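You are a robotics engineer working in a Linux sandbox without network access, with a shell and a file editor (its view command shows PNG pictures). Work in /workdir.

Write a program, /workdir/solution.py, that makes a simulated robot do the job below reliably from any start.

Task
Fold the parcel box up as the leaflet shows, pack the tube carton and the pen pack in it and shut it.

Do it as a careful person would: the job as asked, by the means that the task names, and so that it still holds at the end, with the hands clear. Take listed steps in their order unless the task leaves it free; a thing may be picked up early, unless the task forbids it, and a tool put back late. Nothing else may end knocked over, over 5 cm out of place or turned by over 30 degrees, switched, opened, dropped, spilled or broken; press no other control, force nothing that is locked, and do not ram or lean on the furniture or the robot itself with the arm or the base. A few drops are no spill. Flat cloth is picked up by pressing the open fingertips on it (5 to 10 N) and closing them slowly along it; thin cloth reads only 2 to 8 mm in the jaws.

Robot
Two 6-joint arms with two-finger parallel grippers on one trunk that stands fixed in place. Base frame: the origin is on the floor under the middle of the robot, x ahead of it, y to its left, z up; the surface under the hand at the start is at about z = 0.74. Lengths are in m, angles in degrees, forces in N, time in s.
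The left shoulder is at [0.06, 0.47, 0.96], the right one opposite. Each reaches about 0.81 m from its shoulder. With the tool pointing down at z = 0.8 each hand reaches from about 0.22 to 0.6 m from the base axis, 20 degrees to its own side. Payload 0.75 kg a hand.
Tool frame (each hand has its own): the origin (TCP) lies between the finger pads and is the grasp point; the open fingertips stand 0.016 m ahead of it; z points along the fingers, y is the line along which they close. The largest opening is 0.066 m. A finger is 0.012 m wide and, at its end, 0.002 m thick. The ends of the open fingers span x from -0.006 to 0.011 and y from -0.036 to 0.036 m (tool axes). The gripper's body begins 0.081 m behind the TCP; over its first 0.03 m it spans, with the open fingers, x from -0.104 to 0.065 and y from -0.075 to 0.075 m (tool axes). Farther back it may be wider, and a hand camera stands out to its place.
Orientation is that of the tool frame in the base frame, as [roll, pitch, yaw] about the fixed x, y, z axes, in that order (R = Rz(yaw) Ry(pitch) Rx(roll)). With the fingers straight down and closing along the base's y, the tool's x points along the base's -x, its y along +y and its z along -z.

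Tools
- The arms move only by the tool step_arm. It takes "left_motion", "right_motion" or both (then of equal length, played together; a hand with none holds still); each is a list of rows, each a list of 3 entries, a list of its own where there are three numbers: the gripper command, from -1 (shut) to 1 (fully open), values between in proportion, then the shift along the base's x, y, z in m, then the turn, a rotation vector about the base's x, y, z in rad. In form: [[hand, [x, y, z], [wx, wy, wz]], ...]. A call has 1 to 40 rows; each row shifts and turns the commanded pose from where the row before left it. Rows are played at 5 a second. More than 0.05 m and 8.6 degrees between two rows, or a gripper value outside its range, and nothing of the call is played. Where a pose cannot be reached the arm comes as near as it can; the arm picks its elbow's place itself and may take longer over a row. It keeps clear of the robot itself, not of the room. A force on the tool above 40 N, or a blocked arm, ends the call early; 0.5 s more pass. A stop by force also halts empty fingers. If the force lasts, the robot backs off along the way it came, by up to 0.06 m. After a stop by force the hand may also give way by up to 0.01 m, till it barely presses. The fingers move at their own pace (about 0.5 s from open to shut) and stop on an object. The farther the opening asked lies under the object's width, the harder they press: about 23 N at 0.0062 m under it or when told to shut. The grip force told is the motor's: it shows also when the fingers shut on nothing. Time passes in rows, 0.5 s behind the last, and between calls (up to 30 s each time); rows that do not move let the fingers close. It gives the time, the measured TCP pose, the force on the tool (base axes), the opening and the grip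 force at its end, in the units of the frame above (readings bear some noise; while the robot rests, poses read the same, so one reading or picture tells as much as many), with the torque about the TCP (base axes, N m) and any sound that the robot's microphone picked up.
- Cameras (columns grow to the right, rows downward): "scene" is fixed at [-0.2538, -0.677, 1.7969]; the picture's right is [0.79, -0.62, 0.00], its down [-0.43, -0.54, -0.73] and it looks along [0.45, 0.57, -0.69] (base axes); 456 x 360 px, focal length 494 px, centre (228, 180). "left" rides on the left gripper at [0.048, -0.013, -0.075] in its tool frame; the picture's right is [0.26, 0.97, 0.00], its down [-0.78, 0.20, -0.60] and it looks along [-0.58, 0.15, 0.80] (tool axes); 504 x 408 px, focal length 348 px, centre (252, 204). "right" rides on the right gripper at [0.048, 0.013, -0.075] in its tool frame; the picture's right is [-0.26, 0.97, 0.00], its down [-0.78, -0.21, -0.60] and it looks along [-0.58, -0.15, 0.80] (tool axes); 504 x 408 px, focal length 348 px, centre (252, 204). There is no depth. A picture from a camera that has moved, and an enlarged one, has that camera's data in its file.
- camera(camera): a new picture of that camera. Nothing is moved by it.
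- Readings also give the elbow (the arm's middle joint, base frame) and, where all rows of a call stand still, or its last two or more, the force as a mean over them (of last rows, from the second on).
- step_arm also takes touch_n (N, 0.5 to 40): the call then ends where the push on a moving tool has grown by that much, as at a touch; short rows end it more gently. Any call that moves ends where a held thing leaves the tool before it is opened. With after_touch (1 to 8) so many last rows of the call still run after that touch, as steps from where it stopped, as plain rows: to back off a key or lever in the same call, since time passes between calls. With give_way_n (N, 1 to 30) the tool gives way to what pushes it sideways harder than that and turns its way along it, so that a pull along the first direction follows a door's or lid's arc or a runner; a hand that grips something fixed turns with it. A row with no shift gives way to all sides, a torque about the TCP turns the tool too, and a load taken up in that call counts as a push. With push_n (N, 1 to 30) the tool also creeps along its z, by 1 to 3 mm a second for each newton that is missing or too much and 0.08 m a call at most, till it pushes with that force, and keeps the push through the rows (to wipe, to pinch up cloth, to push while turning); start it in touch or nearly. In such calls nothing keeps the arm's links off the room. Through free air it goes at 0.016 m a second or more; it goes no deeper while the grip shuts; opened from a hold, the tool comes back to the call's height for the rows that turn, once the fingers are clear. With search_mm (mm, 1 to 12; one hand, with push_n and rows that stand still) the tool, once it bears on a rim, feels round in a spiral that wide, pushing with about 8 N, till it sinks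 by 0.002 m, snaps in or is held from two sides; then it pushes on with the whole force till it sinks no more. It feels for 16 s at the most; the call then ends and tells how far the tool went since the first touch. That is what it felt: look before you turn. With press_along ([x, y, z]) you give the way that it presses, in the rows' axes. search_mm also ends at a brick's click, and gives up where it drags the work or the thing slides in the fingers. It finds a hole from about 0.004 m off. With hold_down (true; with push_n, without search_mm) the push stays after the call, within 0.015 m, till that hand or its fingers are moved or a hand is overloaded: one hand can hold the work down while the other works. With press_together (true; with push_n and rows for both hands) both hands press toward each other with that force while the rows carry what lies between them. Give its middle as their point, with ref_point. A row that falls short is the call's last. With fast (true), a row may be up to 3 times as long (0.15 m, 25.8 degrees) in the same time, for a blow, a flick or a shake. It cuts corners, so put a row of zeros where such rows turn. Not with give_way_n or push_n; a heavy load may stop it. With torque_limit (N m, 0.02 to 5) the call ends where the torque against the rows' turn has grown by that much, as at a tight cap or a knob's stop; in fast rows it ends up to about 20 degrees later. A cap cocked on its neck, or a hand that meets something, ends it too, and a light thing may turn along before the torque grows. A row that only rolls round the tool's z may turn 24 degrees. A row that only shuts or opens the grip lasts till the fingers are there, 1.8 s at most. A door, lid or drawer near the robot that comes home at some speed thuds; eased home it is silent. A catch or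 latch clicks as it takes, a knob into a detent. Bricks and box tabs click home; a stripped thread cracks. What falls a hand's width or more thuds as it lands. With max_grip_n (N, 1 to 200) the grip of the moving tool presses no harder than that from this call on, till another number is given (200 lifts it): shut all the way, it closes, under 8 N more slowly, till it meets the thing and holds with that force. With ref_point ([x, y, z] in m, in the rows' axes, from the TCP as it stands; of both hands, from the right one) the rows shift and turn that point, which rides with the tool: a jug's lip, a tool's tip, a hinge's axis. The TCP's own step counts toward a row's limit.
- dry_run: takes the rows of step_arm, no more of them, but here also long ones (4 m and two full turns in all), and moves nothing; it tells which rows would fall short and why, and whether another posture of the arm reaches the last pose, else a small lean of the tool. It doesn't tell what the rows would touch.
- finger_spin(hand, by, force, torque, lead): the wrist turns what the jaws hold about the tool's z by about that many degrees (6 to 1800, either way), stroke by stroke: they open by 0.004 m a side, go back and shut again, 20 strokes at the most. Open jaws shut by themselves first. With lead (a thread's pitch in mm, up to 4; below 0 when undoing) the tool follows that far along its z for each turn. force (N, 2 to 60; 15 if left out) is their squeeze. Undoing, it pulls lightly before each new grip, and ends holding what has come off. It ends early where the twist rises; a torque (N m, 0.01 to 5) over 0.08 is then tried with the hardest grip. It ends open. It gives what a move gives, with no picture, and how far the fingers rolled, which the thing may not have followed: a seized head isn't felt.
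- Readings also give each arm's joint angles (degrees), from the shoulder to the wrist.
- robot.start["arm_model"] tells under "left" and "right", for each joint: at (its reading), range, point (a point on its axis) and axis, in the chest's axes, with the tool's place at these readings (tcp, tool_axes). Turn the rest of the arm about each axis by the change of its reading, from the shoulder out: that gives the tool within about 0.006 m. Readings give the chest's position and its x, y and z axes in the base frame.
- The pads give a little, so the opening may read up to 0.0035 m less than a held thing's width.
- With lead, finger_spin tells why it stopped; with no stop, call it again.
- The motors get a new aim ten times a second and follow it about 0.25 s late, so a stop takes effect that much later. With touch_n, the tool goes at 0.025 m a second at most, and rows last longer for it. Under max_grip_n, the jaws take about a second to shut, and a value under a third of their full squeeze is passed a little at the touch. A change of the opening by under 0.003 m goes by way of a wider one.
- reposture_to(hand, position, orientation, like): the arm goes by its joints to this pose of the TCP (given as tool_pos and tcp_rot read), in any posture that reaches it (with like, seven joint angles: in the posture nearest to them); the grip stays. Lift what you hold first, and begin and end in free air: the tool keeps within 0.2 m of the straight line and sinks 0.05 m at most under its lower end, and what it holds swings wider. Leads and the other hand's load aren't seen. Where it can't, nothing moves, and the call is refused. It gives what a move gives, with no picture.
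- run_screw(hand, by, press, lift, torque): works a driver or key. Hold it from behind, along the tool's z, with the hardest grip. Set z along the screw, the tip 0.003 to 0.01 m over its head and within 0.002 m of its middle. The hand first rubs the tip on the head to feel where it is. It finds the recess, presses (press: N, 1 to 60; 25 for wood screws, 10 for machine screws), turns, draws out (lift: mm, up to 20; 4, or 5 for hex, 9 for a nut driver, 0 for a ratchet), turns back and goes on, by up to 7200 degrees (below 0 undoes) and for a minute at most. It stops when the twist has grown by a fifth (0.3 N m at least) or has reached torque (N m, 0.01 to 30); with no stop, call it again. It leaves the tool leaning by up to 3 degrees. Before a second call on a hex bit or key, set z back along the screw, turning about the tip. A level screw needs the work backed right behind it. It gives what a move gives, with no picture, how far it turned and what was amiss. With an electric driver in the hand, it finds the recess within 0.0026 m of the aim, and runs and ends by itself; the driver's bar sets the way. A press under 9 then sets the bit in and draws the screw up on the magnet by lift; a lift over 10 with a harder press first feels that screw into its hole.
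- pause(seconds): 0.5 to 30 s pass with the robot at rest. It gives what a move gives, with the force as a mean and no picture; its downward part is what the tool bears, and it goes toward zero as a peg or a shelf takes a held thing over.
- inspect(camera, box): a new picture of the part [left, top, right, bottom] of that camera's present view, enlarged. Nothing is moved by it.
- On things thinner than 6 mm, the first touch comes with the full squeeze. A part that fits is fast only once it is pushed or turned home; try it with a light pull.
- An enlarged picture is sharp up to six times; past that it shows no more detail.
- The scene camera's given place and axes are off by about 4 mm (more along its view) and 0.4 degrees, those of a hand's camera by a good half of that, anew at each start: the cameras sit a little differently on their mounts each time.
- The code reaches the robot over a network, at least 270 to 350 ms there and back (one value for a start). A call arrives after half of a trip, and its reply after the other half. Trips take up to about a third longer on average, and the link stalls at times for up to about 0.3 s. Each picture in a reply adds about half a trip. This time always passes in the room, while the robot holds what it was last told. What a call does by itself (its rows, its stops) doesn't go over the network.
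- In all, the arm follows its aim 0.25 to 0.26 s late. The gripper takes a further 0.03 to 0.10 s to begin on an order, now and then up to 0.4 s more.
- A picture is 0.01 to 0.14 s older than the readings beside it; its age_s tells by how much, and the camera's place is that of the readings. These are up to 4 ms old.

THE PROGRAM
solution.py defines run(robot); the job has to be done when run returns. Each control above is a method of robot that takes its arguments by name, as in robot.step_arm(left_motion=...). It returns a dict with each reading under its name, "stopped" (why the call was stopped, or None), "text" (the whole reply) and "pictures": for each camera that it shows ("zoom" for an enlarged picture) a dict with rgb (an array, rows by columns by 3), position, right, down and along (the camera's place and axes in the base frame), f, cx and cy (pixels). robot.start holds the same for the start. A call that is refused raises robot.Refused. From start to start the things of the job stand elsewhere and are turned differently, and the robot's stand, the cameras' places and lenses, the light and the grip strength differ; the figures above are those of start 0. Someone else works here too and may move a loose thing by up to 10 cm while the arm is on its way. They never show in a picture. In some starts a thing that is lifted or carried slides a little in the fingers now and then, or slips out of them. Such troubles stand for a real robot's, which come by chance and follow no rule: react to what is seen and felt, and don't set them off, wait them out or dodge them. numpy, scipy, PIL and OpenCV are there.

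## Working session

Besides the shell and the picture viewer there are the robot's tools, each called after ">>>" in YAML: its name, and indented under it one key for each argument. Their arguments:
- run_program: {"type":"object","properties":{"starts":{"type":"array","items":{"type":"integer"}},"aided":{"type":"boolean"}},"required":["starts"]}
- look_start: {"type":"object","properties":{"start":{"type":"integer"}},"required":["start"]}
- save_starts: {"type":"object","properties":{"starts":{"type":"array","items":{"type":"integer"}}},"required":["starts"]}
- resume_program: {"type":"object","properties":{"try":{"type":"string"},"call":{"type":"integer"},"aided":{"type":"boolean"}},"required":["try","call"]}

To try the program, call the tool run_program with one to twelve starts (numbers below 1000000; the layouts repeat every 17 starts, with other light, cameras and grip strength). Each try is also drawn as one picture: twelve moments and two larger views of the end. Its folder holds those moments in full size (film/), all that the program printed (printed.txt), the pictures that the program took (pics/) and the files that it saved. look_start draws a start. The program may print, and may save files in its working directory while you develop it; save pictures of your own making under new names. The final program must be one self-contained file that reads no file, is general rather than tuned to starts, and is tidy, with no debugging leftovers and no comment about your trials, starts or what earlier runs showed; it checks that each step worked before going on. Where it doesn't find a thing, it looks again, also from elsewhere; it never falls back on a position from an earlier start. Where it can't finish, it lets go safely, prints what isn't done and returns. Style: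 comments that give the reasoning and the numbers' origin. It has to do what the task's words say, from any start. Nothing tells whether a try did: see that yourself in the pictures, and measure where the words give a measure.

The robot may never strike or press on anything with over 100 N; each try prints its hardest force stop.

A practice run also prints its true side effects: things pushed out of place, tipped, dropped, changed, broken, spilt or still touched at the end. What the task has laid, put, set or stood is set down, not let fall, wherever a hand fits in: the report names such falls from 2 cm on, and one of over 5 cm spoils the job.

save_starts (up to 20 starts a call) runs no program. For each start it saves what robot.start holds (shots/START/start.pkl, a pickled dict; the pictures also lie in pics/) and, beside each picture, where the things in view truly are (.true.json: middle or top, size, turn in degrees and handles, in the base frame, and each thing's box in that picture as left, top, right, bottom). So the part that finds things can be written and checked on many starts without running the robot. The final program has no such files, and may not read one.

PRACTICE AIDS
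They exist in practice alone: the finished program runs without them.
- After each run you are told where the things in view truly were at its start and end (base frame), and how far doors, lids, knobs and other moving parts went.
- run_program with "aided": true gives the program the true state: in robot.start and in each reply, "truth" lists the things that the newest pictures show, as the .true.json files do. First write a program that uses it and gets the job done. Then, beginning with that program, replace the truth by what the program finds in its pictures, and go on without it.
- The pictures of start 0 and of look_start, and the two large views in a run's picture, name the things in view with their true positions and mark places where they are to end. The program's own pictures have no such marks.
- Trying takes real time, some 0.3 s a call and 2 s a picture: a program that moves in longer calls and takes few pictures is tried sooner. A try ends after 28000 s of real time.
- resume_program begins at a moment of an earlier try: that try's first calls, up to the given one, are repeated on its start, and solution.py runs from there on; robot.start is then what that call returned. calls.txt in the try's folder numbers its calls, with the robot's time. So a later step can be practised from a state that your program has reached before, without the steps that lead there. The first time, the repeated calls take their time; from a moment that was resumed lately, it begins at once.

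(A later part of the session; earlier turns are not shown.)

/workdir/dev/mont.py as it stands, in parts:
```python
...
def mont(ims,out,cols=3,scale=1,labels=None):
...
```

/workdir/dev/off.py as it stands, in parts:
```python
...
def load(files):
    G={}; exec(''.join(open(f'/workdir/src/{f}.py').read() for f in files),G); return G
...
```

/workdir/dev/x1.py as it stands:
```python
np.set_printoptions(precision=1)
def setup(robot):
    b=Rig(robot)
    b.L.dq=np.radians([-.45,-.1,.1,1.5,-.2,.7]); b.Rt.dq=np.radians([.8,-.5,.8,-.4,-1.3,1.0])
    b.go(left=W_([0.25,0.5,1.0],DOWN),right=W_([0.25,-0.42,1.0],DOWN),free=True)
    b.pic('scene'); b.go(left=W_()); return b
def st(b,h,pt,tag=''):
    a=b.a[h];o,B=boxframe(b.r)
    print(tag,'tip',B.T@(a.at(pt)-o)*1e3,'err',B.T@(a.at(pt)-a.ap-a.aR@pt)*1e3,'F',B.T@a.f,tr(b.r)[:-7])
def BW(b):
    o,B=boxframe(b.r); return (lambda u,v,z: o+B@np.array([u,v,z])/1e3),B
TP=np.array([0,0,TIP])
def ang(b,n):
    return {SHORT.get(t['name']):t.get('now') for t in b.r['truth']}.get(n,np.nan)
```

```bash
cd /workdir; cat src/fold.py
```

```text
# ---------------------------------------------------------------------------
# Folding
# ---------------------------------------------------------------------------

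NO_PUSH = np.zeros(3)
HOLD_N = 18
PARK = {"left": np.array([0.25, 0.50, 0.98]), "right": np.array([0.25, -0.45, 0.98])}
DOWN = tool_axes(-UP, np.array([-1.0, 0, 0]))


def rest_angle(most):
    """Where a crease comes to rest after it was folded to `most` degrees (measured on the card)."""
    return max(0.69 * most - 14, 0)


class Folder:
    """The moves that fold the blank. One hand holds it down while the other works."""

    def __init__(self, rig, box):
        self.rig, self.box = rig, box

    def hand(self, side):
        """The hand at the front wall's end (1) or at the lid's end (-1) of the blank."""
        return self.rig.arms["left" if side * self.box.flip > 0 else "right"]

    def park(self, *arms):
        self.rig.travel({arm: Way(PARK[arm.name], DOWN) for arm in arms}, 0.12, within=0.02)

    def press(self, arm, u, v, force=HOLD_N):
        """From just above, set the shut fingertips on the card and bear down."""
        self.rig.move({arm: [Way(self.box.at(u, v, CARD + 5)), Way(push=-force * UP), Way(rows=2)]}, 0.004)

    def release(self, arm):
        """Stop bearing down and lift the fingertips clear."""
        self.rig.move({arm: [Way(push=NO_PUSH), Way(arm.aimed_tip() + 0.012 * UP)]}, 0.01)

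    def grip_ear(self, s):
        """Prise up a front ear by friction on its cut end, and grip it once it stands."""
        box, rig = self.box, self.rig
        arm, holder = self.hand(1), self.hand(-1)
        ear, out, hold = SIDE_NAME[s] + " front ear", box.along(0, 1, 0), (46 if s > 0 else -58, -25)

        def at(angle, radius=58):
            return box.arc(ear, angle, radius, 109 * s) + 0.0017 * UP

        rig.travel({arm: Way(at(0, 68) + 0.01 * UP, box.hand(0, 10, (-1, 0)), 0.045, finger=out),
                    holder: Way(box.at(*hold, 16), box.hand(0, -42, (-1, 0)), 0)}, 0.08)
        self.press(holder, *hold)
        rig.move({arm: [Way(at(0, 63), finger=out), Way(push=-6 * UP)]}, 0.003)
        rig.move({arm: [Way(push=-5 * out - 6 * UP), Way(at(0), finger=out),
                        Way(push=-14 * out - 6 * UP, rows=3), Way(push=-14 * out, rows=3)],
                  holder: [Way(rows=3), Way(push=7 * out - HOLD_N * UP, rows=4)]}, 0.003)
        self.tell("pushed", arm, holder)
        rig.move({arm: [Way(at(angle), finger=out, push=force * box.normal(ear, angle + 90) + 2.5 * box.normal(ear, angle))
                        for angle, force in ((14, 14), (28, 13), (40, 11), (50, 8))]}, 0.002)
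        self.tell("prised", arm)
        rig.move({arm: [Way(at(50, 66), finger=out, push=NO_PUSH), Way(box.at(109 * s, 146, 30), finger=out),
                        Way(box.at(109 * s, 146, 7), finger=out)], holder: Way(push=-HOLD_N * UP, rows=4)}, 0.008)
        self.tell("rest", arm)
        box.angle[ear] = 88
        rig.move({arm: [Way(box.at(109 * s, 130, 9), finger=out)]
                       + [Way(at(angle) - 0.018 * UP, finger=out, push=-2 * out) for angle in (40, 55)]
                       + [Way(box.on(ear, 109 * s, 119), box.hand(0, 0, (-1, 0)))]}, 0.005)
        self.tell("centred", arm)
        rig.move({arm: [Way(opening=0, push=NO_PUSH, rows=1), Way(rows=3)]})
        self.tell("gripped", arm)
        if arm.width < 0.001:
            raise Trouble("the ear is not in the jaws")

    def pull_side(self, s):
        """Tip a side wall up by its gripped ear, so that it keeps a bend."""
        box, rig = self.box, self.rig
        arm, holder = self.hand(1), self.hand(-1)
        name, ear = SIDE_NAME[s] + " side", SIDE_NAME[s] + " front ear"

        def at(angle, force):
            box.angle[name] = angle
            return Way(box.on(ear, 109 * s, 119), box.hand(-0.8 * angle * s, 0, (-1, 0)), push=force * box.normal(name, angle + 30))

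        rig.move({arm: [at(angle, 4) for angle in (15, 30, 45, 60)],
                  holder: Way(push=box.along(2 * s, 0, -HOLD_N), rows=4)}, 0.004)
        self.tell("pulled", arm, holder)
        rig.move({arm: [at(30, 0), Way(opening=0.045, rows=1), Way(rows=2), Way(box.at(80 * s, 85, 75))],
                  holder: Way(push=-HOLD_N * UP, rows=4)}, 0.008)
        self.tell("let go", arm)
        box.angle[name], box.angle[ear] = 25, 48

    def straighten_ear(self, arm, s):
        """With the side wall upright against the outer finger, sweep its front ear back with the inner one."""
        box = self.box
        out = box.along(s, 0, 0)

        def rolled(angle):
            outer = box.along(s * cos(angle), -sin(angle), 0)
            R = box.hand(0, 0, (-sin(angle), -s * cos(angle)))
            return Way(box.at(s * (93 + 10 * sin(angle)), 66, 31), R, 0.045, -8 * out, finger=outer)

        self.rig.move({arm: rolled(0)}, 0.003)
        self.tell("upright", arm)
        self.rig.move({arm: [rolled(angle) for angle in (15, 30, 45, 60, 75, 92)] + [Way(rows=2)]}, 0.003)
        self.tell("straight", arm)
        self.rig.move({arm: [rolled(angle) for angle in range(60, -1, -15)]}, 0.006)
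        self.tell("straight", arm)

    def fold_over(self, arm, name, along, length, most):
        """Fold an upright panel on to `most` degrees and let it spring back."""
        box, rig = self.box, self.rig
        inward = box.normal(name, 90)
        out = -inward

        def at(angle):
            return box.arc(name, angle, 0.73 * length, along) + 0.0017 * UP

        rig.move({arm: [Way(at(angle), finger=out, push=7 * box.normal(name, angle), opening=0.025)
                        for angle in np.linspace(90, most, 7)] + [Way(rows=2)]}, 0.004)
        rig.pause(10)
        self.tell("over", arm)
        box.angle[name] = rest_angle(most - 10)
        rig.move({arm: [Way(at(angle), finger=out, push=NO_PUSH) for angle in np.linspace(most, 70, 7)]
                       + [Way(at(70) + 0.04 * UP, finger=out)]}, 0.01)
        self.tell("up", arm)

    def drag(self, x, y, heading):
        """Slide the blank to a new place under the open fingertips of one hand."""
        box, rig = self.box, self.rig
        goal = box.copy()
        goal.place = np.array([x, y, heading])
        arm = self.hand(1)
        rig.travel({arm: Way(box.at(0, 40, 16), box.hand(0, 0, (-1, 0)), 0.06)}, 0.08)
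        rig.move({arm: [Way(box.at(0, 40, CARD + 3)), Way(push=-8 * UP), Way(rows=2)]}, 0.004)
        self.tell("on", arm)
        friction = 3.5 * unit(goal.at(0, 40, 0) - box.at(0, 40, 0))
        rig.move({arm: [Way(push=friction - 8 * UP), Way(goal.at(0, 40, CARD + 3), goal.hand(0, 0, (-1, 0))),
                        Way(push=-8 * UP, rows=2)]}, 0.008)
        self.tell("dragged", arm)
        rig.move({arm: [Way(push=NO_PUSH), Way(goal.at(0, 40, 30))]}, 0.01)
        box.place = goal.place

    def fold_side(self, s):
        box, rig = self.box, self.rig
        name = SIDE_NAME[s] + " side"
        arm, holder = self.hand(1), self.hand(-1)
        out = box.along(s, 0, 0)
        self.grip_ear(s)
        self.pull_side(s)
        self.hold(holder, -30 * s, 0, force=HOLD_N)
        rig.travel({arm: Way(box.at(144 * s, 60, 8), box.hand(8 * s, 0, (0, -s)), 0.06, finger=out)}, 0.075, within=0.002)
        rig.move({arm: [Way(box.arc(name, angle, 45, 60) - 0.012 * UP, finger=out, push=-force * out)
                        for angle, force in ((25, 2), (45, 5), (60, 7), (75, 7))]}, 0.005)
        self.tell("75", arm)
        self.straighten_ear(arm, s)
        self.fold_over(arm, name, 62, 45, 147)
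        self.release(holder)

    def fold_ears(self, end):
        """Grip each ear at the front (1) or the back (-1), turn it in past square and let it spring back."""
        box, rig = self.box, self.rig
        arm, holder = self.hand(end), self.hand(-end)
        hold, radius = (0, -50 * end), 39 if end > 0 else 34
        for s in (-1, 1):
            name = f"{SIDE_NAME[s]} {'front' if end > 0 else 'back'} ear"
            box.angle[SIDE_NAME[s] + " side"] = 86

            def at(angle, opening=None, force=0.0):
                R = box.hand(0, 6 * end, (-sin(angle), s * end * cos(angle)))
                return Way(box.arc(name, angle, radius, 113 * s, -CARD / 2), R, opening, force * box.normal(name, angle))

            plans = {arm: at(-10, 0.05)}
            if s < 0:
                plans[holder] = Way(box.at(*hold, 16), box.hand(0, -40 * end, (-1, 0)), 0)
            rig.travel(plans, 0.07, within=0.002)
            if s < 0:
                self.press(holder, *hold)
            rig.move({arm: [Way(opening=0, rows=1), Way(rows=2)]
                           + [at(angle, force=2) for angle in np.linspace(0, 143, 12)] + [Way(rows=2)]}, 0.008)
            rig.pause(3)
            self.tell(name, arm)
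            box.angle[name] = 85
            rig.move({arm: [at(angle) for angle in np.linspace(130, 85, 4)]
                           + [Way(opening=0.03, rows=1), Way(rows=2), Way(at(85).point + 0.045 * UP)]}, 0.014)
            self.tell(name, arm)
        self.release(holder)

    def bend_front(self):
        """Lift the blank by its near wall, lay a finger under the front wall and give that a bend."""
        box, rig = self.box, self.rig
        arm, holder = self.hand(1), self.hand(-1)
        out = box.along(0, 1, 0)
        grip = box.arc("near side", box.angle["near side"], 22, 0, -CARD / 2)
        rig.travel({holder: Way(grip, box.hand(0, -15, (0, -1)), 0.05),
                    arm: Way(box.at(-35, 195, 10), box.hand(0, 54, (-1, 0)), WIDEST, finger=out)}, 0.08)
        self.tell("there", holder, arm)
        rig.move({holder: [Way(opening=0, rows=1), Way(rows=3), Way(grip + 0.036 * UP)]}, 0.008)
        self.tell("lifted", holder, arm)
        self.snap("lifted")
        rig.move({arm: [Way(box.at(-35, 195, 8), finger=out), Way(box.at(-35, 157, 8), finger=out)]}, 0.008)
        rig.move({holder: [Way(grip + 0.006 * UP), Way(opening=0.04, rows=1), Way(rows=3), Way(grip + 0.04 * UP)]}, 0.008)
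        self.tell("down", holder, arm)
        self.snap("down")

    def hold(self, holder, u, v, lean=-42, force=13):
        """Set the holding hand down at (u, v), or move it there."""
        box, rig = self.box, self.rig
        if holder.push.any():
            rig.move({holder: [Way(push=NO_PUSH), Way(holder.aimed_tip() + 0.012 * UP),
                               Way(box.at(u, v, 18), box.hand(0, lean, (-1, 0)))]}, 0.015)
            rig.settle(holder, within=0.002)
        else:
            near = np.linalg.norm(holder.tip() - box.at(u, v, 18)) < 0.03
            rig.travel({holder: Way(box.at(u, v, 18), box.hand(0, lean, (-1, 0)), 0)}, 0.018 if near else 0.08, within=0.002)
        self.press(holder, u, v, force)

    def curl_front(self):
        """With the front wall on the table, crease its top and the inner wall into a hook."""
        box, rig = self.box, self.rig
        arm, holder = self.hand(1), self.hand(-1)
        out = box.along(0, 1, 0)

        def at(roll, radius=36, u=0):
            return box.arc("top", roll, radius, u, np.interp(roll, [0, 90, 180], [1, 4, 7]))

        self.hold(holder, 0, 113)
        self.tell("held", holder, arm)
        rig.move({arm: [Way(at(roll, 36, -35), finger=out, push=8 * box.normal("top", roll)) for roll in range(15, 76, 15)]}, 0.004)
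        self.tell("roll 75", arm)
        rig.move({arm: [Way(at(30, 36, -35), finger=out, push=NO_PUSH), Way(at(20, 85, -35), finger=out),
                        Way(at(15, 70), box.hand(0, 42, (-1, 0)), 0)]}, 0.012)
        rig.settle(arm, within=0.002)
        self.tell("rest", arm)
        rig.move({arm: [Way(at(15))] + [Way(at(roll), push=8 * box.normal("top", roll)) for roll in np.linspace(40, 110, 6)] + [Way(rows=3)]}, 0.005)
        self.tell("roll 110", arm, holder)
        rig.move({arm: [Way(at(roll), push=NO_PUSH) for roll in (80, 45)] + [Way(box.at(0, 185, 28))]}, 0.01)
        self.tell("rest", arm)
        box.angle["top"] = 52

    def stand_side(self, s):
        """Push a side wall upright again; its crease's friction then keeps it nearly so."""
        box, rig = self.box, self.rig
        arm, name, out = self.hand(1), SIDE_NAME[s] + " side", box.along(s, 0, 0)

        def at(angle):
            return box.arc(name, angle, 33, 40) + 0.0017 * UP

        rig.travel({arm: Way(at(52), box.hand(0, 0, (0, -s)), 0.04, finger=out)}, 0.09, within=0.002)
        rig.move({arm: [Way(at(94), finger=out, push=5 * box.normal(name, 90)), Way(rows=3),
                        Way(at(65), finger=out, push=NO_PUSH)]}, 0.005)
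        box.angle[name] = 84
        self.tell("stood", arm)

    def lift_hook(self):
        """Grip the hook and raise it, so that the front wall keeps a bend and a finger fits under it."""
        box, rig = self.box, self.rig
        arm, hook = self.hand(1), box.angle["top"]

        def grip(front, radius, opening=None):
            box.angle["front"] = front
            lean = max(90 - hook - front, 0)
            return Way(box.arc("top", 90 - lean - front, radius, 0, -CARD / 2), box.hand(0, lean, (-1, 0)), opening)

        rig.travel({arm: grip(0, 65, 0.032)}, 0.09)
        rig.move({arm: [grip(0, 24), Way(opening=0, rows=1), Way(rows=3)] + [grip(front, 24) for front in (10, 20, 30, 40, 48, 56)]}, 0.006)
        self.tell("gripped", arm)
        rig.move({arm: [grip(40, 24), grip(24, 24), Way(opening=0.032, rows=1), Way(rows=3), grip(24, 70)]}, 0.01)
        self.tell("let go", arm)
        box.angle["front"] = 18

    def lock_front(self):
        box, rig = self.box, self.rig
        arm, holder = self.hand(1), self.hand(-1)
        out = box.along(0, 1, 0)
        hook = box.angle["top"]
        rig.move({arm: [Way(box.at(0, 185, 75)), Way(box.at(0, 175, 60), box.hand(0, 55, (-1, 0)), 0.05, finger=-out),
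                        Way(box.arc("top", hook, 36, 0, 14), finger=-out)]}, 0.01)
        rig.settle(arm)

        def hooked(front, roll):
            """Where the inner fingertip meets the inner wall, and the way that it pushes."""
            box.angle["front"], box.angle["top"] = front, min(roll - 5, 95)
            inner = roll - box.angle["top"]
            return box.arc("inner", inner, 31, 0), box.normal("inner", inner)

        ways = []
        for front, roll, force in ((20, 58, 0), (32, 78, 4), (45, 100, 7)):
            point, normal = hooked(front, roll)
            ways.append(Way(point, finger=-out, push=force * normal))
        rig.move({arm: ways}, 0.004)
        self.tell("hooked", arm, holder)

        def claw(front, roll, lean, squeeze):
            (point, down), across = hooked(front, roll), box.along(0, cos(lean), -sin(lean))
            normal = box.normal("front", front)
            width = ((box.arc("front", front, 0, 0) - point) @ normal) / (across @ normal)
            push = np.interp(roll, [hook, 100], [0, 6]) * down + np.interp(roll, [hook, 100, 180], [4, 1, 8]) * normal
            return Way(point + width * across, box.hand(0, lean, (-1, 0)), width - squeeze, push, finger=out)

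        for front, roll, lean, squeeze in ((47, 100, 56, 0), (56, 88, 56, 0), (66, 76, 56, 0), (78, 70, 51, 0), (79, 85, 37, 0), (80, 100, 22, 0), (87, 98, 17, 0), (88, 112, 8, 0), (89, 125, 2, 0.001), (90, 140, -3, 0.002),
                                           (90, 155, -6, 0.003), (90, 168, -6, 0.004), (90, 180, -6, 0.004)):
            if roll == 125:
                rig.move({holder: [Way(push=NO_PUSH), Way(box.at(0, -10, 14)), Way(box.at(0, -80, 70))]}, 0.015)
            rig.move({arm: claw(front, roll, lean, squeeze)}, 0.003)
            self.tell(f"{front}/{roll} O{box.local(arm.tip(out))[1:]}", arm)
            if roll == 140:
                self.snap(f"roll {roll}")
        rig.move({arm: [Way(opening=0, push=NO_PUSH, rows=1), Way(rows=5)]})
        self.tell("pinched", arm)
        box.angle["inner"] = 90
        start = arm.aimed_tip()
        for depth in range(4, 17, 2):
            rig.move({arm: [Way(start - depth / 1000 * UP, push=-1.3 * depth * UP), Way(rows=2)]}, 0.002)
            if "click" in rig.reply["text"] or arm.force[2] > 31:
                break
        rig.move({arm: [Way(start, push=NO_PUSH, rows=2), Way(rows=2), Way(opening=0.03, rows=1), Way(rows=2),
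                        Way(box.at(0, 78, 70))]}, 0.01)
        self.tell("let go", arm)

    def slide(self, x, y, heading):
        """Grip the locked front wall and slide the box to a new place."""
        box, rig = self.box, self.rig
        arm = self.hand(1)
        rig.travel({arm: Way(box.at(0, 78, 24), box.hand(0, 0, (-1, 0)), 0.04), self.hand(-1): Way(box.at(0, -420, 150), box.hand(0, -45, (-1, 0)))}, 0.09, within=0.002)
        box.place = np.array([x, y, heading])
        rig.move({arm: [Way(opening=0, rows=1), Way(rows=3), Way(box.at(0, 78, 24), box.hand(0, 0, (-1, 0)))]}, 0.012)
        self.tell("slid", arm)

    def bend_back(self):
        """With the front wall in the jaws, tilt the box, get under the lid and give the back wall a bend."""
        box, rig = self.box, self.rig
        arm, holder = self.hand(-1), self.hand(1)
        out = box.along(0, -1, 0)
        rig.travel({arm: Way(box.at(0, -335, 9), box.hand(0, -54, (-1, 0)), WIDEST, finger=out)}, 0.08, within=0.002)
        rig.move({holder: [Way(box.at(0, 81, 25), box.hand(0, 6, (-1, 0)), rows=4), Way(rows=2)]})
        self.tell("tilted", holder, arm)
        self.snap("tilted")
        rig.move({arm: Way(box.at(0, -294, 9), finger=out)}, 0.008)
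        rig.move({holder: [Way(box.at(0, 78, 24), box.hand(0, 0, (-1, 0)), rows=3), Way(opening=0.04, rows=1), Way(rows=2)]})
        self.hold(holder, 0, -40, 10)
        self.tell("held", holder, arm)
        rig.move({arm: [Way(box.arc("back", angle, 205, 0), finger=out, push=2 * box.normal("back", angle))
                        for angle in range(8, 41, 8)] + [Way(rows=3)]}, 0.01)
        self.tell("bent", holder, arm)
        self.snap("bent")
        rig.move({arm: [Way(box.arc("back", 20, 205, 0), finger=out, push=NO_PUSH),
                        Way(box.at(0, -290, 20), finger=out), Way(box.at(0, -335, 20), finger=out)]}, 0.015)
        box.angle["back"] = 9
        self.release(holder)
        self.tell("rest", holder, arm)

    def fold_tuck(self, name, s):
        """Fold a wing (s = 1 or -1) or the flap (s = 0) of the hovering lid well past square."""
        box, rig = self.box, self.rig
        arm, holder = self.hand(-1), self.hand(1)
        out, hold = box.along(0, -1, 0), (20 * s, -205)
        outside, under, along = ((121 * s, -290), (121 * s, -246), -243) if s else ((0, -335), (0, -302), 0)

        def at(angle, radius, gap, force, lean=None):
            return Way(box.arc(name, angle, radius, along, gap), lean and box.hand(0, -lean, (-1, 0)),
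                       push=force * box.normal(name, angle), finger=out)

        rig.travel({arm: Way(box.at(*outside, 9), box.hand(0, -54, (-1, 0)), WIDEST, finger=out),
                    holder: Way(box.on("lid", *hold, 15), box.hand(0, 25, (-1, 0)), 0)}, 0.1, within=0.002)
        rig.move({arm: Way(box.at(*under, 9), finger=out)}, 0.01)
        rest, above = {part: box.angle[part] for part in ("back", "lid")}, holder.aimed_tip()
        box.angle.update(back=0, lid=0)
        rig.move({holder: [Way(box.at(*hold, CARD + 5)), Way(push=-18 * UP), Way(rows=2)]}, 0.005)
        self.tell("flat", holder, arm)
        gap = 8 if s else 0
        rig.move({arm: [at(angle, 23, gap, 7) for angle in (45, 65, 85)] + [Way(rows=2)]}, 0.003)
        self.tell("85", holder, arm)
        rig.move({arm: [at(60, 25, gap + 6, 0), at(30, 45, 6, 0), at(30, 50, 6, 0, 45), Way(opening=0, finger=out, rows=4), Way(rows=2)]}, 0.008)
        self.tell("shut", holder, arm)
        rig.move({arm: [at(40, 25, 3 + gap, 0)] + [at(angle, 23, 2 + gap * sin(angle), 7) for angle in (60, 80, 100, 120 if s else 132)]}, 0.004)
        self.tell("120", holder, arm)
        if s:
            rig.move({arm: [at(angle, 25, 2 + gap * sin(angle), 7) for angle in (140, 156)] + [Way(rows=2)]}, 0.004)
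            rig.pause(5)
        self.tell("over", holder, arm)
        rig.move({arm: [at(angle, 26, 4 + gap * sin(angle), 0) for angle in ((135, 110, 85) if s else (110, 85, 60))]
                       + [Way(box.at(110 * s, -270 if s else -305, 50)), Way(box.at(110 * s, -315, 70))]}, 0.01)
        rig.move({holder: [Way(push=NO_PUSH), Way(above)]}, 0.01)
        box.angle.update(rest)
        box.angle[name] = 100 if s else 68
        self.tell("up", holder, arm)

    def steady(self):
        """Grip the near wall at its front end, with the hand leaning out of the lid's way."""
        box, rig = self.box, self.rig
        holder = self.hand(1)
        rig.travel({holder: Way(box.at(-91.3, 27, 35), box.hand(0, 49, (0, 1)), 0.04)}, 0.09, within=0.002)
        rig.move({holder: [Way(opening=0, rows=1), Way(rows=3), Way(push=-10 * UP), Way(rows=2)]})
        self.tell("steady", holder)

    def unsteady(self):
        box = self.box
        self.rig.move({self.hand(1): [Way(push=NO_PUSH), Way(opening=0.025, rows=1), Way(rows=2), Way(box.at(-91.3, 120, 100))]}, 0.015)

    def raise_back(self):
        box, rig = self.box, self.rig
        arm, holder = self.hand(-1), self.hand(1)
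        out = box.along(0, -1, 0)
        self.steady()
        rig.travel({arm: Way(box.at(0, -335, 35), box.hand(0, -54, (-1, 0)), WIDEST, finger=out)}, 0.1, within=0.002)
        rig.move({arm: [Way(box.at(0, -292, 10), finger=out), Way(box.at(0, -260, 10), finger=out)]}, 0.01)

        def at(back, lid, gap=0):
            box.angle.update(back=back, lid=lid)
            return Way(box.arc("lid", lid, 128, 0, gap), finger=out)

        rig.move({arm: [at(*way) for way in ((15, 8), (30, 20), (45, 25), (60, 25), (75, 25), (90, 25))] + [Way(rows=3)]}, 0.012)
        self.tell("back up", arm, holder)
        rig.move({arm: [at(75, 15), at(55, 10), at(38, 8, 15), Way(at(38, 8, 15).point + 0.06 * out + 0.045 * UP, finger=out)]}, 0.015)
        box.angle.update(back=40, lid=8)
        self.tell("rest", arm, holder)
        self.unsteady()

    def shut(self):
        box, rig = self.box, self.rig
        arm, tucker = self.hand(-1), self.hand(1)
        out = box.along(0, 1, 0)
        self.steady()

        def at(back, lid, lean=45, gap=0):
            box.angle.update(back=back, lid=lid)
            return Way(box.arc("lid", lid, 100, 0, gap), box.hand(0, -lean, (-1, 0)), 0)

        near = at(box.angle["back"], box.angle["lid"], 72, 15)
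        rig.travel({arm: Way(near.point - 0.09 * near.R[:, 2], near.R, 0)}, 0.1, within=0.003)
        rig.move({arm: [near, at(48, 16, 72), at(62, 20, 65), at(76, 22, 58), at(90, 26, 50), at(90, 38), at(90, 49)]}, 0.008)
        self.tell("46", arm, tucker)
        self.unsteady()
        rig.move({arm: [at(90, 55), at(90, 64)]}, 0.005)
        self.tell("66", arm)
        self.snap("66")

        def claw(lid, flap, gap=0.0, force=None):
            box.angle.update(back=88, lid=lid)
            return Way(box.arc("flap", flap, 25, 0, gap), box.hand(0, 25, (-1, 0)), 0.038,
                       None if force is None else force * box.normal("flap", 100), finger=out)

        rig.travel({tucker: claw(54, 65, 4)}, 0.15, within=0.003)
        rig.move({tucker: [claw(71, 65, 2), Way(rows=2)]}, 0.006)
        rig.settle(tucker)
        self.tell("taken", arm, tucker)
        rig.move({arm: [Way(box.at(0, -20, 110)), Way(box.at(0, -105, 75)), Way(box.at(0, -98, 38))]}, 0.015)
        rig.settle(arm)
        self.tell("behind", arm, tucker)
        rig.move({arm: [Way(box.at(0, -83, 38)), Way(rows=2)]}, 0.004)
        self.tell("backstop", arm, tucker)
        rig.move({tucker: [claw(70, 85, 0, 2), claw(71, 105, 0, 3), Way(rows=2)], arm: Way(push=3 * out, rows=5)}, 0.003)
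        self.tell("flap in", arm, tucker)
        rig.insist({arm: out, tucker: -out}, 8)
        self.tell(f"insist {arm.push} {tucker.push}", arm, tucker)
        for lid in (76, 80):
            rig.move({tucker: [claw(lid, 105), Way(rows=2)]}, 0.003)
            self.tell(f"lid {lid}", arm, tucker)
        self.snap("tucked")
        rig.move({tucker: [Way(push=NO_PUSH), Way(tucker.aimed_tip() + box.along(0, 0.012, 0.002)), Way(rows=2)],
                  arm: Way(push=NO_PUSH, rows=4)}, 0.004)
        self.tell("eased", arm, tucker)
        rig.move({tucker: [Way(box.at(0, 85, 100)), Way(box.at(0, 55, 100), box.hand(0, 20, (-1, 0)), 0)]}, 0.01)
        self.tell("free", arm, tucker)
        rig.move({tucker: [Way(box.at(0, 55, 70)), Way(box.at(0, 55, 47), push=-12 * UP), Way(rows=3)]}, 0.004)
        self.tell("home", arm, tucker)
        rig.move({tucker: [Way(push=NO_PUSH), Way(box.at(0, 55, 90))]}, 0.008)
        self.tell("top off", arm, tucker)
        rig.move({arm: [Way(push=NO_PUSH), Way(box.at(0, -120, 50))]}, 0.008)
        self.tell("back off", arm, tucker)
```

```bash
cd /workdir; cat src/dev.py; cat dev/vis.py; cat src/x1.py; cat mk2.sh; ls; ls dev src
```

```text
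import pickle
np.set_printoptions(precision=1,suppress=True,linewidth=200)
HIDE=set(); LOG=[]; KNOWN={}
SH_={'near side':'NS','far side':'FS','near front ear':'NFE','far front ear':'FFE','near back ear':'NBE','far back ear':'FBE','front':'FW','top':'WT','inner':'IW','back':'BW','lid':'LID','near wing':'NW','far wing':'FaW','flap':'FL'}
def truth_box(reply,box=None):
    T={t['name']:t for t in reply.get('truth') or []}
    if 'parcel box' in T:
        t=T['parcel box']; place=[*t['centre'][:2],math.radians(t['yaw']-90)]
        if box is None: box=Box(*place)
        box.place=np.array(place)
    far,near=('left','right') if box.flip>0 else ('right','left')
    M={'front wall':'front','wall top':'top','inner wall':'inner','back wall':'back','lid':'lid','lid flap':'flap'}
    for a,b in((far,'far'),(near,'near')): M.update({a+' side':b+' side',a+' front ear':b+' front ear',a+' back ear':b+' back ear',a+' lid wing':b+' wing'})
    for k,n in M.items():
        if 'parcel box '+k in T: box.angle[n]=T['parcel box '+k]['now']
    return box
def state(box): return ' '.join(f"{SH_[n]}={a:.0f}" for n,a in box.angle.items() if not abs(a)<=1.5 and SH_[n] not in HIDE)+f" @{box.place[0]:.3f},{box.place[1]:.3f},{math.degrees(box.place[2]):.0f}"
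class Spy:
    def __init__(s,robot): s.robot=robot; s.start=robot.start; s.Refused=robot.Refused; s.last=robot.start; s.n=0; s.tag=''; s.rig=None
    def __getattr__(s,k):
        f=getattr(s.robot,k)
        def g(**kw):
            r=f(**kw); s.n+=1
            if 'time' in r and 'left_tool_pos' in r: s.last=r
            e=dict(call=k,n=s.n,tag=s.tag,read={a:b for a,b in s.last.items() if a not in('pictures','truth')},truth=r.get('truth'),text=r['text'][:600])
            if getattr(s,'rig',None): e['cmd']={a.name:(a.sent_p.copy(),a.sent_R.copy(),a.drag.copy(),a.push.copy()) for a in s.rig.arms.values()}
            if k in('camera','inspect'): e.update(cam=kw['camera'],pic=list(r['pictures'].values())[0])
            if 'click' in r['text'] or 'thud' in r['text'] or 'crack' in r['text']:
                i=max(r['text'].find(w) for w in('click','thud','crack')); print('SOUND',s.n,r['text'][max(0,i-40):i+40].replace('\n',' '))
            for t in r.get('truth') or []: KNOWN[t['name']]=t
            LOG.append(e); return r
        return g
def save(): pickle.dump(LOG,open('log.pkl','wb'))
def snap(job,tag='',w=130):
    p=job.rig.robot.start['pictures'].get('scene') if job.rig.robot.start.get('pictures') else None
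    if p is None or p['f']>900: p=getattr(job,'scene0',None) or job.rig.picture('scene')
    job.scene0=p
    d=job.box.at(0,-30,40)-np.array(p['position']); z=d@p['along']; u=p['cx']+p['f']*(d@p['right'])/z; v=p['cy']+p['f']*(d@p['down'])/z
    job.rig.robot.tag=tag; job.rig.picture('scene',[u-w/2,v-w*.395,u+w/2,v+w*.395])
def tell(job,tag,*arms):
    if getattr(job,'quiet',0): return
    b=job.box.copy(); b.angle={n:(np.nan if a>1.5 else 0) for n,a in b.angle.items()}; b=truth_box(job.rig.reply,b)
    print(job.rig.robot.n,tag,state(b),*[f"{a.name[0]} {b.local(a.tip())} F{a.force@b.axes} w{a.width*1e3:.1f}" for a in arms])

OFFS={1:([-.45,-.1,.1,1.5,-.2,.7],[.8,-.5,.8,-.4,-1.3,1.0])}
def begin(robot,cls=None):
    spy=Spy(robot); rig=Rig(spy); spy.rig=rig
    for n,o in zip(('left','right'),OFFS[1]):
        a=rig.arms[n]; a.offsets=np.radians(o); a.read(robot.start); a.restart()
    J=(cls or Folder)(rig,None)
    J.tell=lambda tag,*a:tell(J,tag,*a)
    def look(tag=None):
        if tag: snap(J,tag)
        else: rig.picture('scene')
        rig.reply=spy.pause(seconds=0.5); J.box=truth_box({'truth':list(KNOWN.values())},J.box)
    J.look=look; J.snap=lambda tag:snap(J,tag)
    J.item=lambda n:[t for t in rig.reply['truth'] if t['name']==n][0]
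    return J
def shift_item(J,name,x,y):
    t=J.item(name); rig=J.rig; c=np.array(t['centre']); arm=rig.arms['left' if c[1]>0 else 'right']
    d=np.array([cos(t['yaw']),sin(t['yaw']),0]); d*=np.sign(d@(SHOULDER[arm.name]-c))
    rig.travel({arm:Way(np.r_[c[:2],TABLE+.03],tool_axes(-UP,d),.066)},.08)
    rig.move({arm:[Way(np.r_[c[:2],TABLE+.005]),Way(opening=0,rows=1),Way(rows=3),Way(np.r_[c[:2],TABLE+.04])]},.01)
    rig.travel({arm:Way(np.array([x,y,TABLE+.02]),DOWN)},.04,within=.003)
    rig.move({arm:[Way([x,y,TABLE+.005]),Way(opening=.066,rows=1),Way(rows=3),Way([x,y,TABLE+.05])]},.01)
import cv2
from scipy import ndimage
CARD=0.0026
HALF=[(0,176),(32,176),(34,179),(66,179),(68,176),(85.7,176),(88.5,133.3),(88.7,126.6),(92.8,126.6),(92.8,87),(91.3,81.3),(91.3,78.5),(94.5,78.5),(94.5,136.3),(124.3,136.3),(134.5,116.6),(134.5,78.5),(136.2,78.5),(136.2,-79),(134.3,-79),(134.3,-111),(124.3,-130.7),(94.4,-130.7),(94.4,-79),(91.2,-79),(91.2,-127.5),(86.8,-127.5),(86.8,-133.5),(93.5,-135),(101.5,-140.5),(109,-148),(116.5,-159.5),(123.5,-173.7),(123.5,-258.7),(87,-272.6),(87,-279.5),(81.8,-279.5),(70.3,-316),(0,-316)]
OUTLINE=np.array(HALF+[(-u,v) for u,v in HALF[-2:0:-1]])/1e3   # clockwise
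SLOTS=[np.array([(a,72.3),(b,72.3),(b,77),(a,77)])/1e3 for a,b in((32,68.7),(-68.7,-32))]
def edge_samples(polys,step=0.004):
    P=[];N=[]
    for poly in polys:
        for a,b in zip(poly,np.roll(poly,-1,0)):
            L=np.linalg.norm(b-a); t=(b-a)/L
            n=int(L/step)
            if L<0.004: continue
            for k in range(max(n,1)):
                P.append(a+(b-a)*(k+.5)/max(n,1)); N.append([-t[1],t[0]])
    return np.array(P),np.array(N)
EP,EN=edge_samples([OUTLINE]+SLOTS)
def cam_of(pic):
    R=np.stack([pic['right'],pic['down'],pic['along']],1)
    return np.array(pic['position'],float),Rot.from_matrix(R).as_matrix()
def project(pic,pose,P):
    d=(P-pose[0])@pose[1]
    z=np.maximum(d[...,2],1e-3)
    return np.stack([pic['cx']-.5+pic['f']*d[...,0]/z,pic['cy']-.5+pic['f']*d[...,1]/z],-1)
def bil(img,q):
    return cv2.remap(img,q[...,0].astype(np.float32),q[...,1].astype(np.float32),cv2.INTER_LINEAR,borderMode=cv2.BORDER_REPLICATE)
def tanness(rgb):
    a=rgb.astype(np.float32); return a[...,0]-a[...,2]
def fit_flat(pic,pose,o,B,ranges=(40,40,25,25,15,10,6,4,3,3),prior=(0.01,0.06)):
    f=cv2.GaussianBlur(tanness(pic['rgb']),(0,0),0.8); H,W=f.shape
    dark=(pic['rgb'].max(2)<85).astype(np.uint8)
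    big=cv2.dilate(cv2.morphologyEx(dark,cv2.MORPH_OPEN,np.ones((13,13),np.uint8)),np.ones((9,9),np.uint8)).astype(np.float32)
    P=o+np.c_[EP,np.full(len(EP),CARD)]@B.T; N=np.c_[EN,np.zeros(len(EN))]@B.T; T=np.cross(N,[0,0,1])
    # where the side face is hidden the visible edge is the top one, too
    x=np.zeros(6); at=lambda x:(pose[0]+x[:3],Rv(x[3:])@pose[1])
    for rg in ranges:
        c=at(x); q=project(pic,c,P); t=project(pic,c,P+T*1e-4)-q; t/=np.linalg.norm(t,axis=1)[:,None]+1e-12
        n=np.c_[t[:,1],-t[:,0]]; n*=np.sign(((project(pic,c,P+N*1e-4)-q)*n).sum(1))[:,None]
        s=np.arange(-rg-1,rg+1.1,0.5); Q=q[:,None]+n[:,None]*s[None,:,None]
        v=bil(f,Q); g=v[:,:-4]-v[:,4:]; ss=s[2:-2]
        bad=(bil(big,Q)[:,2:-2]>0)|(Q[:,2:-2,0]<2)|(Q[:,2:-2,0]>W-3)|(Q[:,2:-2,1]<2)|(Q[:,2:-2,1]>H-3)
        g[bad]=0; gs=np.minimum(g,25)+0.1*g; k=(gs*np.exp(-(ss/rg)**2*.7)).argmax(1); i=np.arange(len(k))
        ok=(g[i,k]>10)&(((P-c[0])@c[1][:,2])>0.02)
        kk=np.clip(k[:,None]+np.arange(-3,4),0,len(ss)-1); w=np.maximum(g[i[:,None],kk],0)**2+1e-9; d=(w*ss[kk]).sum(1)/w.sum(1)
        tgt=((q*n).sum(1)+d)[ok]; res=lambda x:(project(pic,at(x),P[ok])*n[ok]).sum(1)-tgt
        pw=np.r_[[1/prior[0]]*3,[1/prior[1]]*3]
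        for it in range(5):
            r=res(x); J=np.stack([(res(x+np.eye(6)[j]*1e-5)-r)/1e-5 for j in range(6)],1)
            sg=max(rg/4,0.5); w=1/(1+(r/sg)**2)/(sg*3)**2
            A=J.T@(J*w[:,None])+np.diag(pw**2); x=x-np.linalg.solve(A,J.T@(w*r)+pw**2*x)
    r=res(x)
    return at(x),x,(abs(r)<1).sum(),ok.sum(),np.sqrt(np.diag(np.linalg.inv(A)))
def draw_flat(pic,pose,o,B,col=(255,0,255),im=None):
    im=pic['rgb'].copy() if im is None else im
    P=o+np.c_[EP,np.full(len(EP),CARD)]@B.T
    for q in project(pic,pose,P):
        if abs(q).max()<2000: cv2.circle(im,(int(round(q[0])),int(round(q[1]))),1,col,-1)
    return im
def run(robot):
    J=begin(robot); rig=J.rig
    HIDE.update('FW WT IW FS NS FFE NFE FBE NBE'.split())
    try:
        J.look(); box=J.box; box.angle.update({'front':90,'top':90,'inner':90,'back':38,'lid':8,'flap':65})
        J.shut(); J.park(*rig.arms.values()); J.look('end'); J.tell('end')
    finally: save()
#!/bin/bash
cd /workdir/src; cat $(for f in "$@"; do echo $f.py; done) > ../solution.py; cd ..; python3 -m py_compile solution.py
__pycache__
cal8.pkl
dev
m.png
m_scene.png
mk.sh
mk2.sh
pics
runs
shots
solution.py
src
start0
dev:
e1.py
e10.py
e11.py
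e12.py
e2.py
e3.py
e4.py
e5.py
e6.py
e7.py
e8.py
e9.py
fr.py
kin.py
kin2.py
lg.py
lib0.py
lib1.py
mont.py
mot.py
off.py
rect.py
t.py
top.py
vis.py
x1.py
z.py

src:
box.py
core.py
dev.py
fold.py
fold_v61.py
x1.py
```

```bash
cd /workdir; cat shots/4/pics/*left.true.json | head -c 3000; ls shots/4 shots/4/pics; cat shots/4/pics/*left.json; python3 -c "
import pickle
s=pickle.load(open('shots/4/start.pkl','rb')); print(s.keys()); print({k:v for k,v in s['pictures']['left'].items() if k!='rgb'})"; cat dev/mont.py; cat dev/off.py | head -80
```

```text
{"time_s": 0.0, "things": [{"name": "parcel box", "centre": [0.37, 0.096, 0.741], "size": [0.183, 0.163, 0.003], "yaw": 147.0, "tilt": 0, "foot_top_z": [0.74, 0.743], "box": [0, 0, 246, 119]}, {"name": "tube carton", "centre": [0.336, 0.452, 0.749], "size": [0.085, 0.055, 0.019], "yaw": -32.0, "tilt": 0, "foot_top_z": [0.74, 0.759], "box": [438, 0, 504, 96]}, {"name": "parcel box inside", "top": [0.369, 0.094, 0.743], "size": [0.156, 0.126], "yaw": 147.0}, {"name": "pen pack", "centre": [0.405, -0.34, 0.749], "size": [0.142, 0.04, 0.018], "yaw": -98.0, "tilt": 0, "foot_top_z": [0.74, 0.758]}, {"name": "parcel box right front ear", "centre": [0.332, 0.247, 0.741], "handles": [[0.347, 0.264, 0.741]], "moves": "turns", "axis": [0.84, -0.54, 0.0], "pivot": [0.316, 0.224, 0.741], "now": -0.0, "shut_open": [90.0, 0.0], "box": [277, 0, 325, 29]}, {"name": "parcel box lid", "centre": [0.259, -0.075, 0.741], "moves": "turns", "axis": [-0.84, 0.54, 0.0], "pivot": [0.301, -0.011, 0.741], "now": 0.0, "shut_open": [90.0, 0.0]}, {"name": "parcel box front wall", "centre": [0.426, 0.183, 0.741], "moves": "turns", "axis": [0.84, -0.54, 0.0], "pivot": [0.414, 0.164, 0.741], "now": -0.0, "shut_open": [90.0, 0.0], "box": [145, 0, 293, 145]}, {"name":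 "parcel box wall top", "centre": [0.44, 0.205, 0.741], "moves": "turns", "axis": [0.84, -0.54, 0.0], "pivot": [0.438, 0.202, 0.741], "now": -0.0, "shut_open": [90.0, 0.0], "box": [178, 26, 294, 146]}, {"name": "parcel box back wall", "centre": [0.313, 0.008, 0.741], "moves": "turns", "axis": [-0.84, 0.54, 0.0], "pivot": [0.325, 0.027, 0.741], "now": -0.0, "shut_open": [90.0, 0.0]}, {"name": "parcel box inner wall", "centre": [0.454, 0.226, 0.741], "handles": [[0.462, 0.238, 0.741]], "moves": "turns", "axis": [0.84, -0.54, 0.0], "pivot": [0.442, 0.208, 0.741], "now": 0.0, "shut_open": [90.0, 0.0], "box": [182, 31, 319, 167]}, {"name": "parcel box right side", "centre": [0.274, 0.158, 0.741], "moves": "turns", "axis": [0.54, 0.84, 0.0], "pivot": [0.293, 0.145, 0.741], "now": 0.0, "shut_open": [90.0, 0.0]}, {"name": "parcel box left lid wing", "centre": [0.345, -0.134, 0.741], "handles": [[0.35, -0.149, 0.741]], "moves": "turns", "axis": [-0.54, -0.84, 0.0], "pivot": [0.332, -0.122, 0.741], "now": 0.0, "shut_open": [90.0, 0.0]}, {"name": "parcel box lid flap", "centre": [0.208, -0.154, 0.741], "handles": [[0.202, -0.164, 0.741]], "moves": "turns", "axis": [-0.84, 0.54, 0.0], "pivot": [0.218, -0.139, 0.741], "now": 0.0, "shut_open": [90.0, 0.0]}, {"name": "parcel box left back ear", "centre": [0.409, -0.053, 0.741], "handles": [[0.391, -0.064, 0.741]], "moves": "turns", "axis": [-0.84, 0.54, 0.0], "pivot": [0.424, -0.032, 0.741], "now": 0.0, "shut_open": [90.0, 0.0]}, {"name": "parcel box right back ear", "centre": [0.218, 0.07, 0.741], "handles": [[0.211, 0.052, 0.741]], "moves": "turns", "axis": [-0.84, 0.54, 0.0], "pivot": [0.231, 0.092, 0.741], "now": 0.0, "shut_open": [90.0, 0.0]}, {"name": "parcel box left front ear"shots/4:
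pics
start.pkl

shots/4/pics:
000_left.json
000_left.png
000_left.true.json
000_right.json
000_right.png
000_right.true.json
000_scene.json
000_scene.png
000_scene.true.json
{"position": [0.3123, 0.1986, 1.1231], "right": [-0.2547, 0.9669, 0.011], "down": [0.7822, 0.1994, 0.5902], "along": [0.5685, 0.159, -0.8072], "f": 347.9, "cx": 252.0, "cy": 204.0, "age_s": 0.043}dict_keys(['stopped', 'text', 'time', 'left_tool_pos', 'left_tcp_rot', 'left_ft_force', 'left_ft_torque', 'left_grip_width', 'left_gripper_force', 'left_joint angles', 'left_elbow', 'right_tool_pos', 'right_tcp_rot', 'right_ft_force', 'right_ft_torque', 'right_grip_width', 'right_gripper_force', 'right_joint angles', 'right_elbow', 'chest position', 'chest axes', 'pictures', 'arm_model'])
{'position': array([0.3123, 0.1986, 1.1231]), 'right': array([-0.2547,  0.9669,  0.011 ]), 'down': array([0.7822, 0.1994, 0.5902]), 'along': array([ 0.5685,  0.159 , -0.8072]), 'f': 347.9, 'cx': 252.0, 'cy': 204.0, 'age_s': 0.043}
import sys,pickle,numpy as np
from PIL import Image,ImageDraw
def mont(ims,out,cols=3,scale=1,labels=None):
    w=max(i.shape[1] for i in ims);h=max(i.shape[0] for i in ims)
    W=Image.new('RGB',(w*cols,h*((len(ims)+cols-1)//cols)))
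    for k,i in enumerate(ims):
        I=Image.fromarray(np.ascontiguousarray(i))
        if labels: ImageDraw.Draw(I).text((3,3),str(labels[k]),fill=(255,0,255))
        W.paste(I,((k%cols)*w,(k//cols)*h))
    if scale!=1: W=W.resize((int(W.width*scale),int(W.height*scale)),Image.LANCZOS)
    W.save(out)
if __name__=='__main__':
    import glob
    d=sorted(glob.glob(f'/workdir/runs/{int(sys.argv[1]):03d}_*'))[0]
    L=pickle.load(open(d+'/log.pkl','rb'))
    L=[e for e in L if 'pic' in e]
    idx=eval(sys.argv[2]) if len(sys.argv)>2 else range(len(L))
    mont([L[i]['pic']['rgb'] for i in idx],'/workdir/m.png',int(sys.argv[3]) if len(sys.argv)>3 else 3,float(sys.argv[4]) if len(sys.argv)>4 else 1,[f"{i} {L[i]['tag']}" for i in idx])
"""offline reach / clearance check: python3 dev/off.py x y headingdeg 'code using J' files..."""
import sys,numpy as np
from scipy.spatial import cKDTree
def load(files):
    G={}; exec(''.join(open(f'/workdir/src/{f}.py').read() for f in files),G); return G
def boxpts(x0,x1,y0,y1,b0,b1,d=7):
    g=lambda a,b:np.linspace(a,b,max(2,int((b-a)/d)+1))
    P=np.stack(np.meshgrid(g(x0,x1),g(y0,y1),g(b0,b1),indexing='ij'),-1).reshape(-1,3)
    return P[(P==[x0,y0,b0]).any(1)|(P==[x1,y1,b1]).any(1)]
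FIN=np.array([(x*min(5+b*.305,27),y,b) for b in np.arange(0,93,4.) for x in(-1,-.5,0,.5,1) for y in(max(0,(b-8)*.11),min(2+b*.445,26))])
def body(name):
    c=-13 if name=='left' else 13
    return np.vstack([boxpts(-37,20,-77,77,92,120),boxpts(43,66,c-20,c+20,87,110),boxpts(-110,-60,-22,22,115,160),boxpts(-60,43,-22,22,120,150),boxpts(-30,30,-30,30,150,230)])
BODY={n:body(n) for n in('left','right')}
def cloud(arm):
    w=max(arm.opening,0)*500; F=np.vstack([FIN+[0,w,0],(FIN+[0,w,0])*[1,-1,1]]); P=np.vstack([F,BODY[arm.name]])
    return arm.aim_p+((P*[1,1,-1]+[0,0,16])/1e3)@arm.aim_R.T,P[:,2]
def make(G,x,y,h,angles=None,verbose=True,cls='Folder'):
    import cv2
    from scipy.spatial.transform import Rotation
    start={}
    for n in('left','right'):
        p=G['PARK'][n];R=G['DOWN'];q=G['inverse'](n,p,R); q=q*[-1,1,1,-1,1,-1] if n=='left' else q
        start.update({n+'_tool_pos':p,n+'_tcp_rot':Rotation.from_matrix(R).as_euler('xyz',degrees=True),n+'_joint angles':np.degrees(np.insert(q,2,0)),n+'_ft_force':[0,0,0],n+'_grip_width':.066})
    class Rb: pass
    rb=Rb();rb.start=start; rig=G['Rig'](rb); box=G['Box'](x,y,np.radians(h)); box.angle.update(angles or {})
    J=G[cls](rig,box); S=dict(gap=999,low=999,t=0,pan={},reach=0,qm=999); J.S=S
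    def panels():
        out={}
        for n,(_,_,_,o) in G['PANELS'].items():
            R,t=box.frame(n); out[n]=(R,t,np.array(o,np.float32))
        return out
    def move(plans,step=0.03,**kw):
        tr={}
        for arm,ways in plans.items():
            tr[arm]=[]; old=arm.row
            def row(p,R,o,f,arm=arm,old=old): r=old(p,R,o,f); tr[arm].append((p,R,o)); return r
            arm.row=row
            try: arm.rows([ways] if isinstance(ways,G['Way']) else ways,step)
            finally: del arm.row
        n=max(map(len,tr.values())); S['t']+=n*.2+.85*((n+39)//40)
        if verbose:
          PN=panels()
          for i in range(n):
            for arm in tr:
                arm.aim_p,arm.aim_R,arm.opening=tr[arm][min(i,len(tr[arm])-1)]
                q=G['inverse'](arm.name,arm.aim_p,arm.aim_R); S['qm']=min(S['qm'],np.degrees(np.minimum(q-G['JOINT_RANGE'][:,0],G['JOINT_RANGE'][:,1]-q).min()))
                S['q4']=min(S.get('q4',999),np.degrees(q[4]))
                S['reach']=max(S['reach'],np.linalg.norm(arm.aim_p-arm.aim_R[:,2]*G['WRIST_TO_TCP']-G['SHOULDER'][arm.name]))
            C=[cloud(a) for a in rig.arms.values()]
            S['gap']=min(S['gap'],cKDTree(C[0][0]).query(C[1][0])[0].min()*1e3)
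            for (P,b),nm in zip(C,'LR'):
                S['low']=min(S['low'],(P[b>60,2].min()-.74)*1e3)
                L=box.local(P); S['plat']=min(S.get('plat',999),np.hypot(np.maximum(P[:,0]-.18,0),np.maximum(P[:,2]-.83,0)).min()*1e3)
                for k,(R,t,o) in PN.items():
                    if abs(R[2,2]-1)<1e-6 and abs(t[2])<1e-6: continue
                    X=(L-t)@R; lo,hi=o.min(0),o.max(0)
                    d=np.linalg.norm(np.c_[np.maximum(0,np.maximum(lo-X[:,:2],X[:,:2]-hi)),np.maximum(0,abs(X[:,2]-1.3)-1.3)],axis=1)
                    j=d.argmin()
                    if d[j]<6 and d[j]<=S['pan'].get(nm+' '+k,(99,))[0]: S['pan'][nm+' '+k]=(round(d[j]),int(b[j]))
        for arm in tr: arm.p,arm.R,arm.width=arm.aim_p,arm.aim_R,max(arm.opening,0.002)
    rig.move=move; rig.settle=rig.insist=lambda *a,**k:None; rig.pause=lambda t:S.update(t=S['t']+t)
    def tell(tag,*a):
        if verbose and not tag.startswith('lift'):
            print(f"{tag:16s} t={S['t']:.0f} gap={S['gap']:.0f} low={S['low']:.0f} reach={S['reach']:.3f} qm={S['qm']:.0f} q4={S.pop('q4',999):.0f} plat={S.pop('plat',999):.0f}",S['pan']); S.update(gap=999,low=999,pan={},reach=0,qm=999)
    J.tell=tell; J.look=lambda *a,**k:None; J.snap=lambda *a,**k:None
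    return J
```

```bash
cd /workdir; python3 -c "
import pickle,sys
sys.path.insert(0,'dev')
from mont import mont
ims=[]
for k in (4,13,15):
    s=pickle.load(open(f'shots/{k}/start.pkl','rb'))
    ims+=[s['pictures'][c]['rgb'] for c in ('left','right','scene')]
mont(ims,'m.png',3,1.0)"
```

```text
(no output)
```

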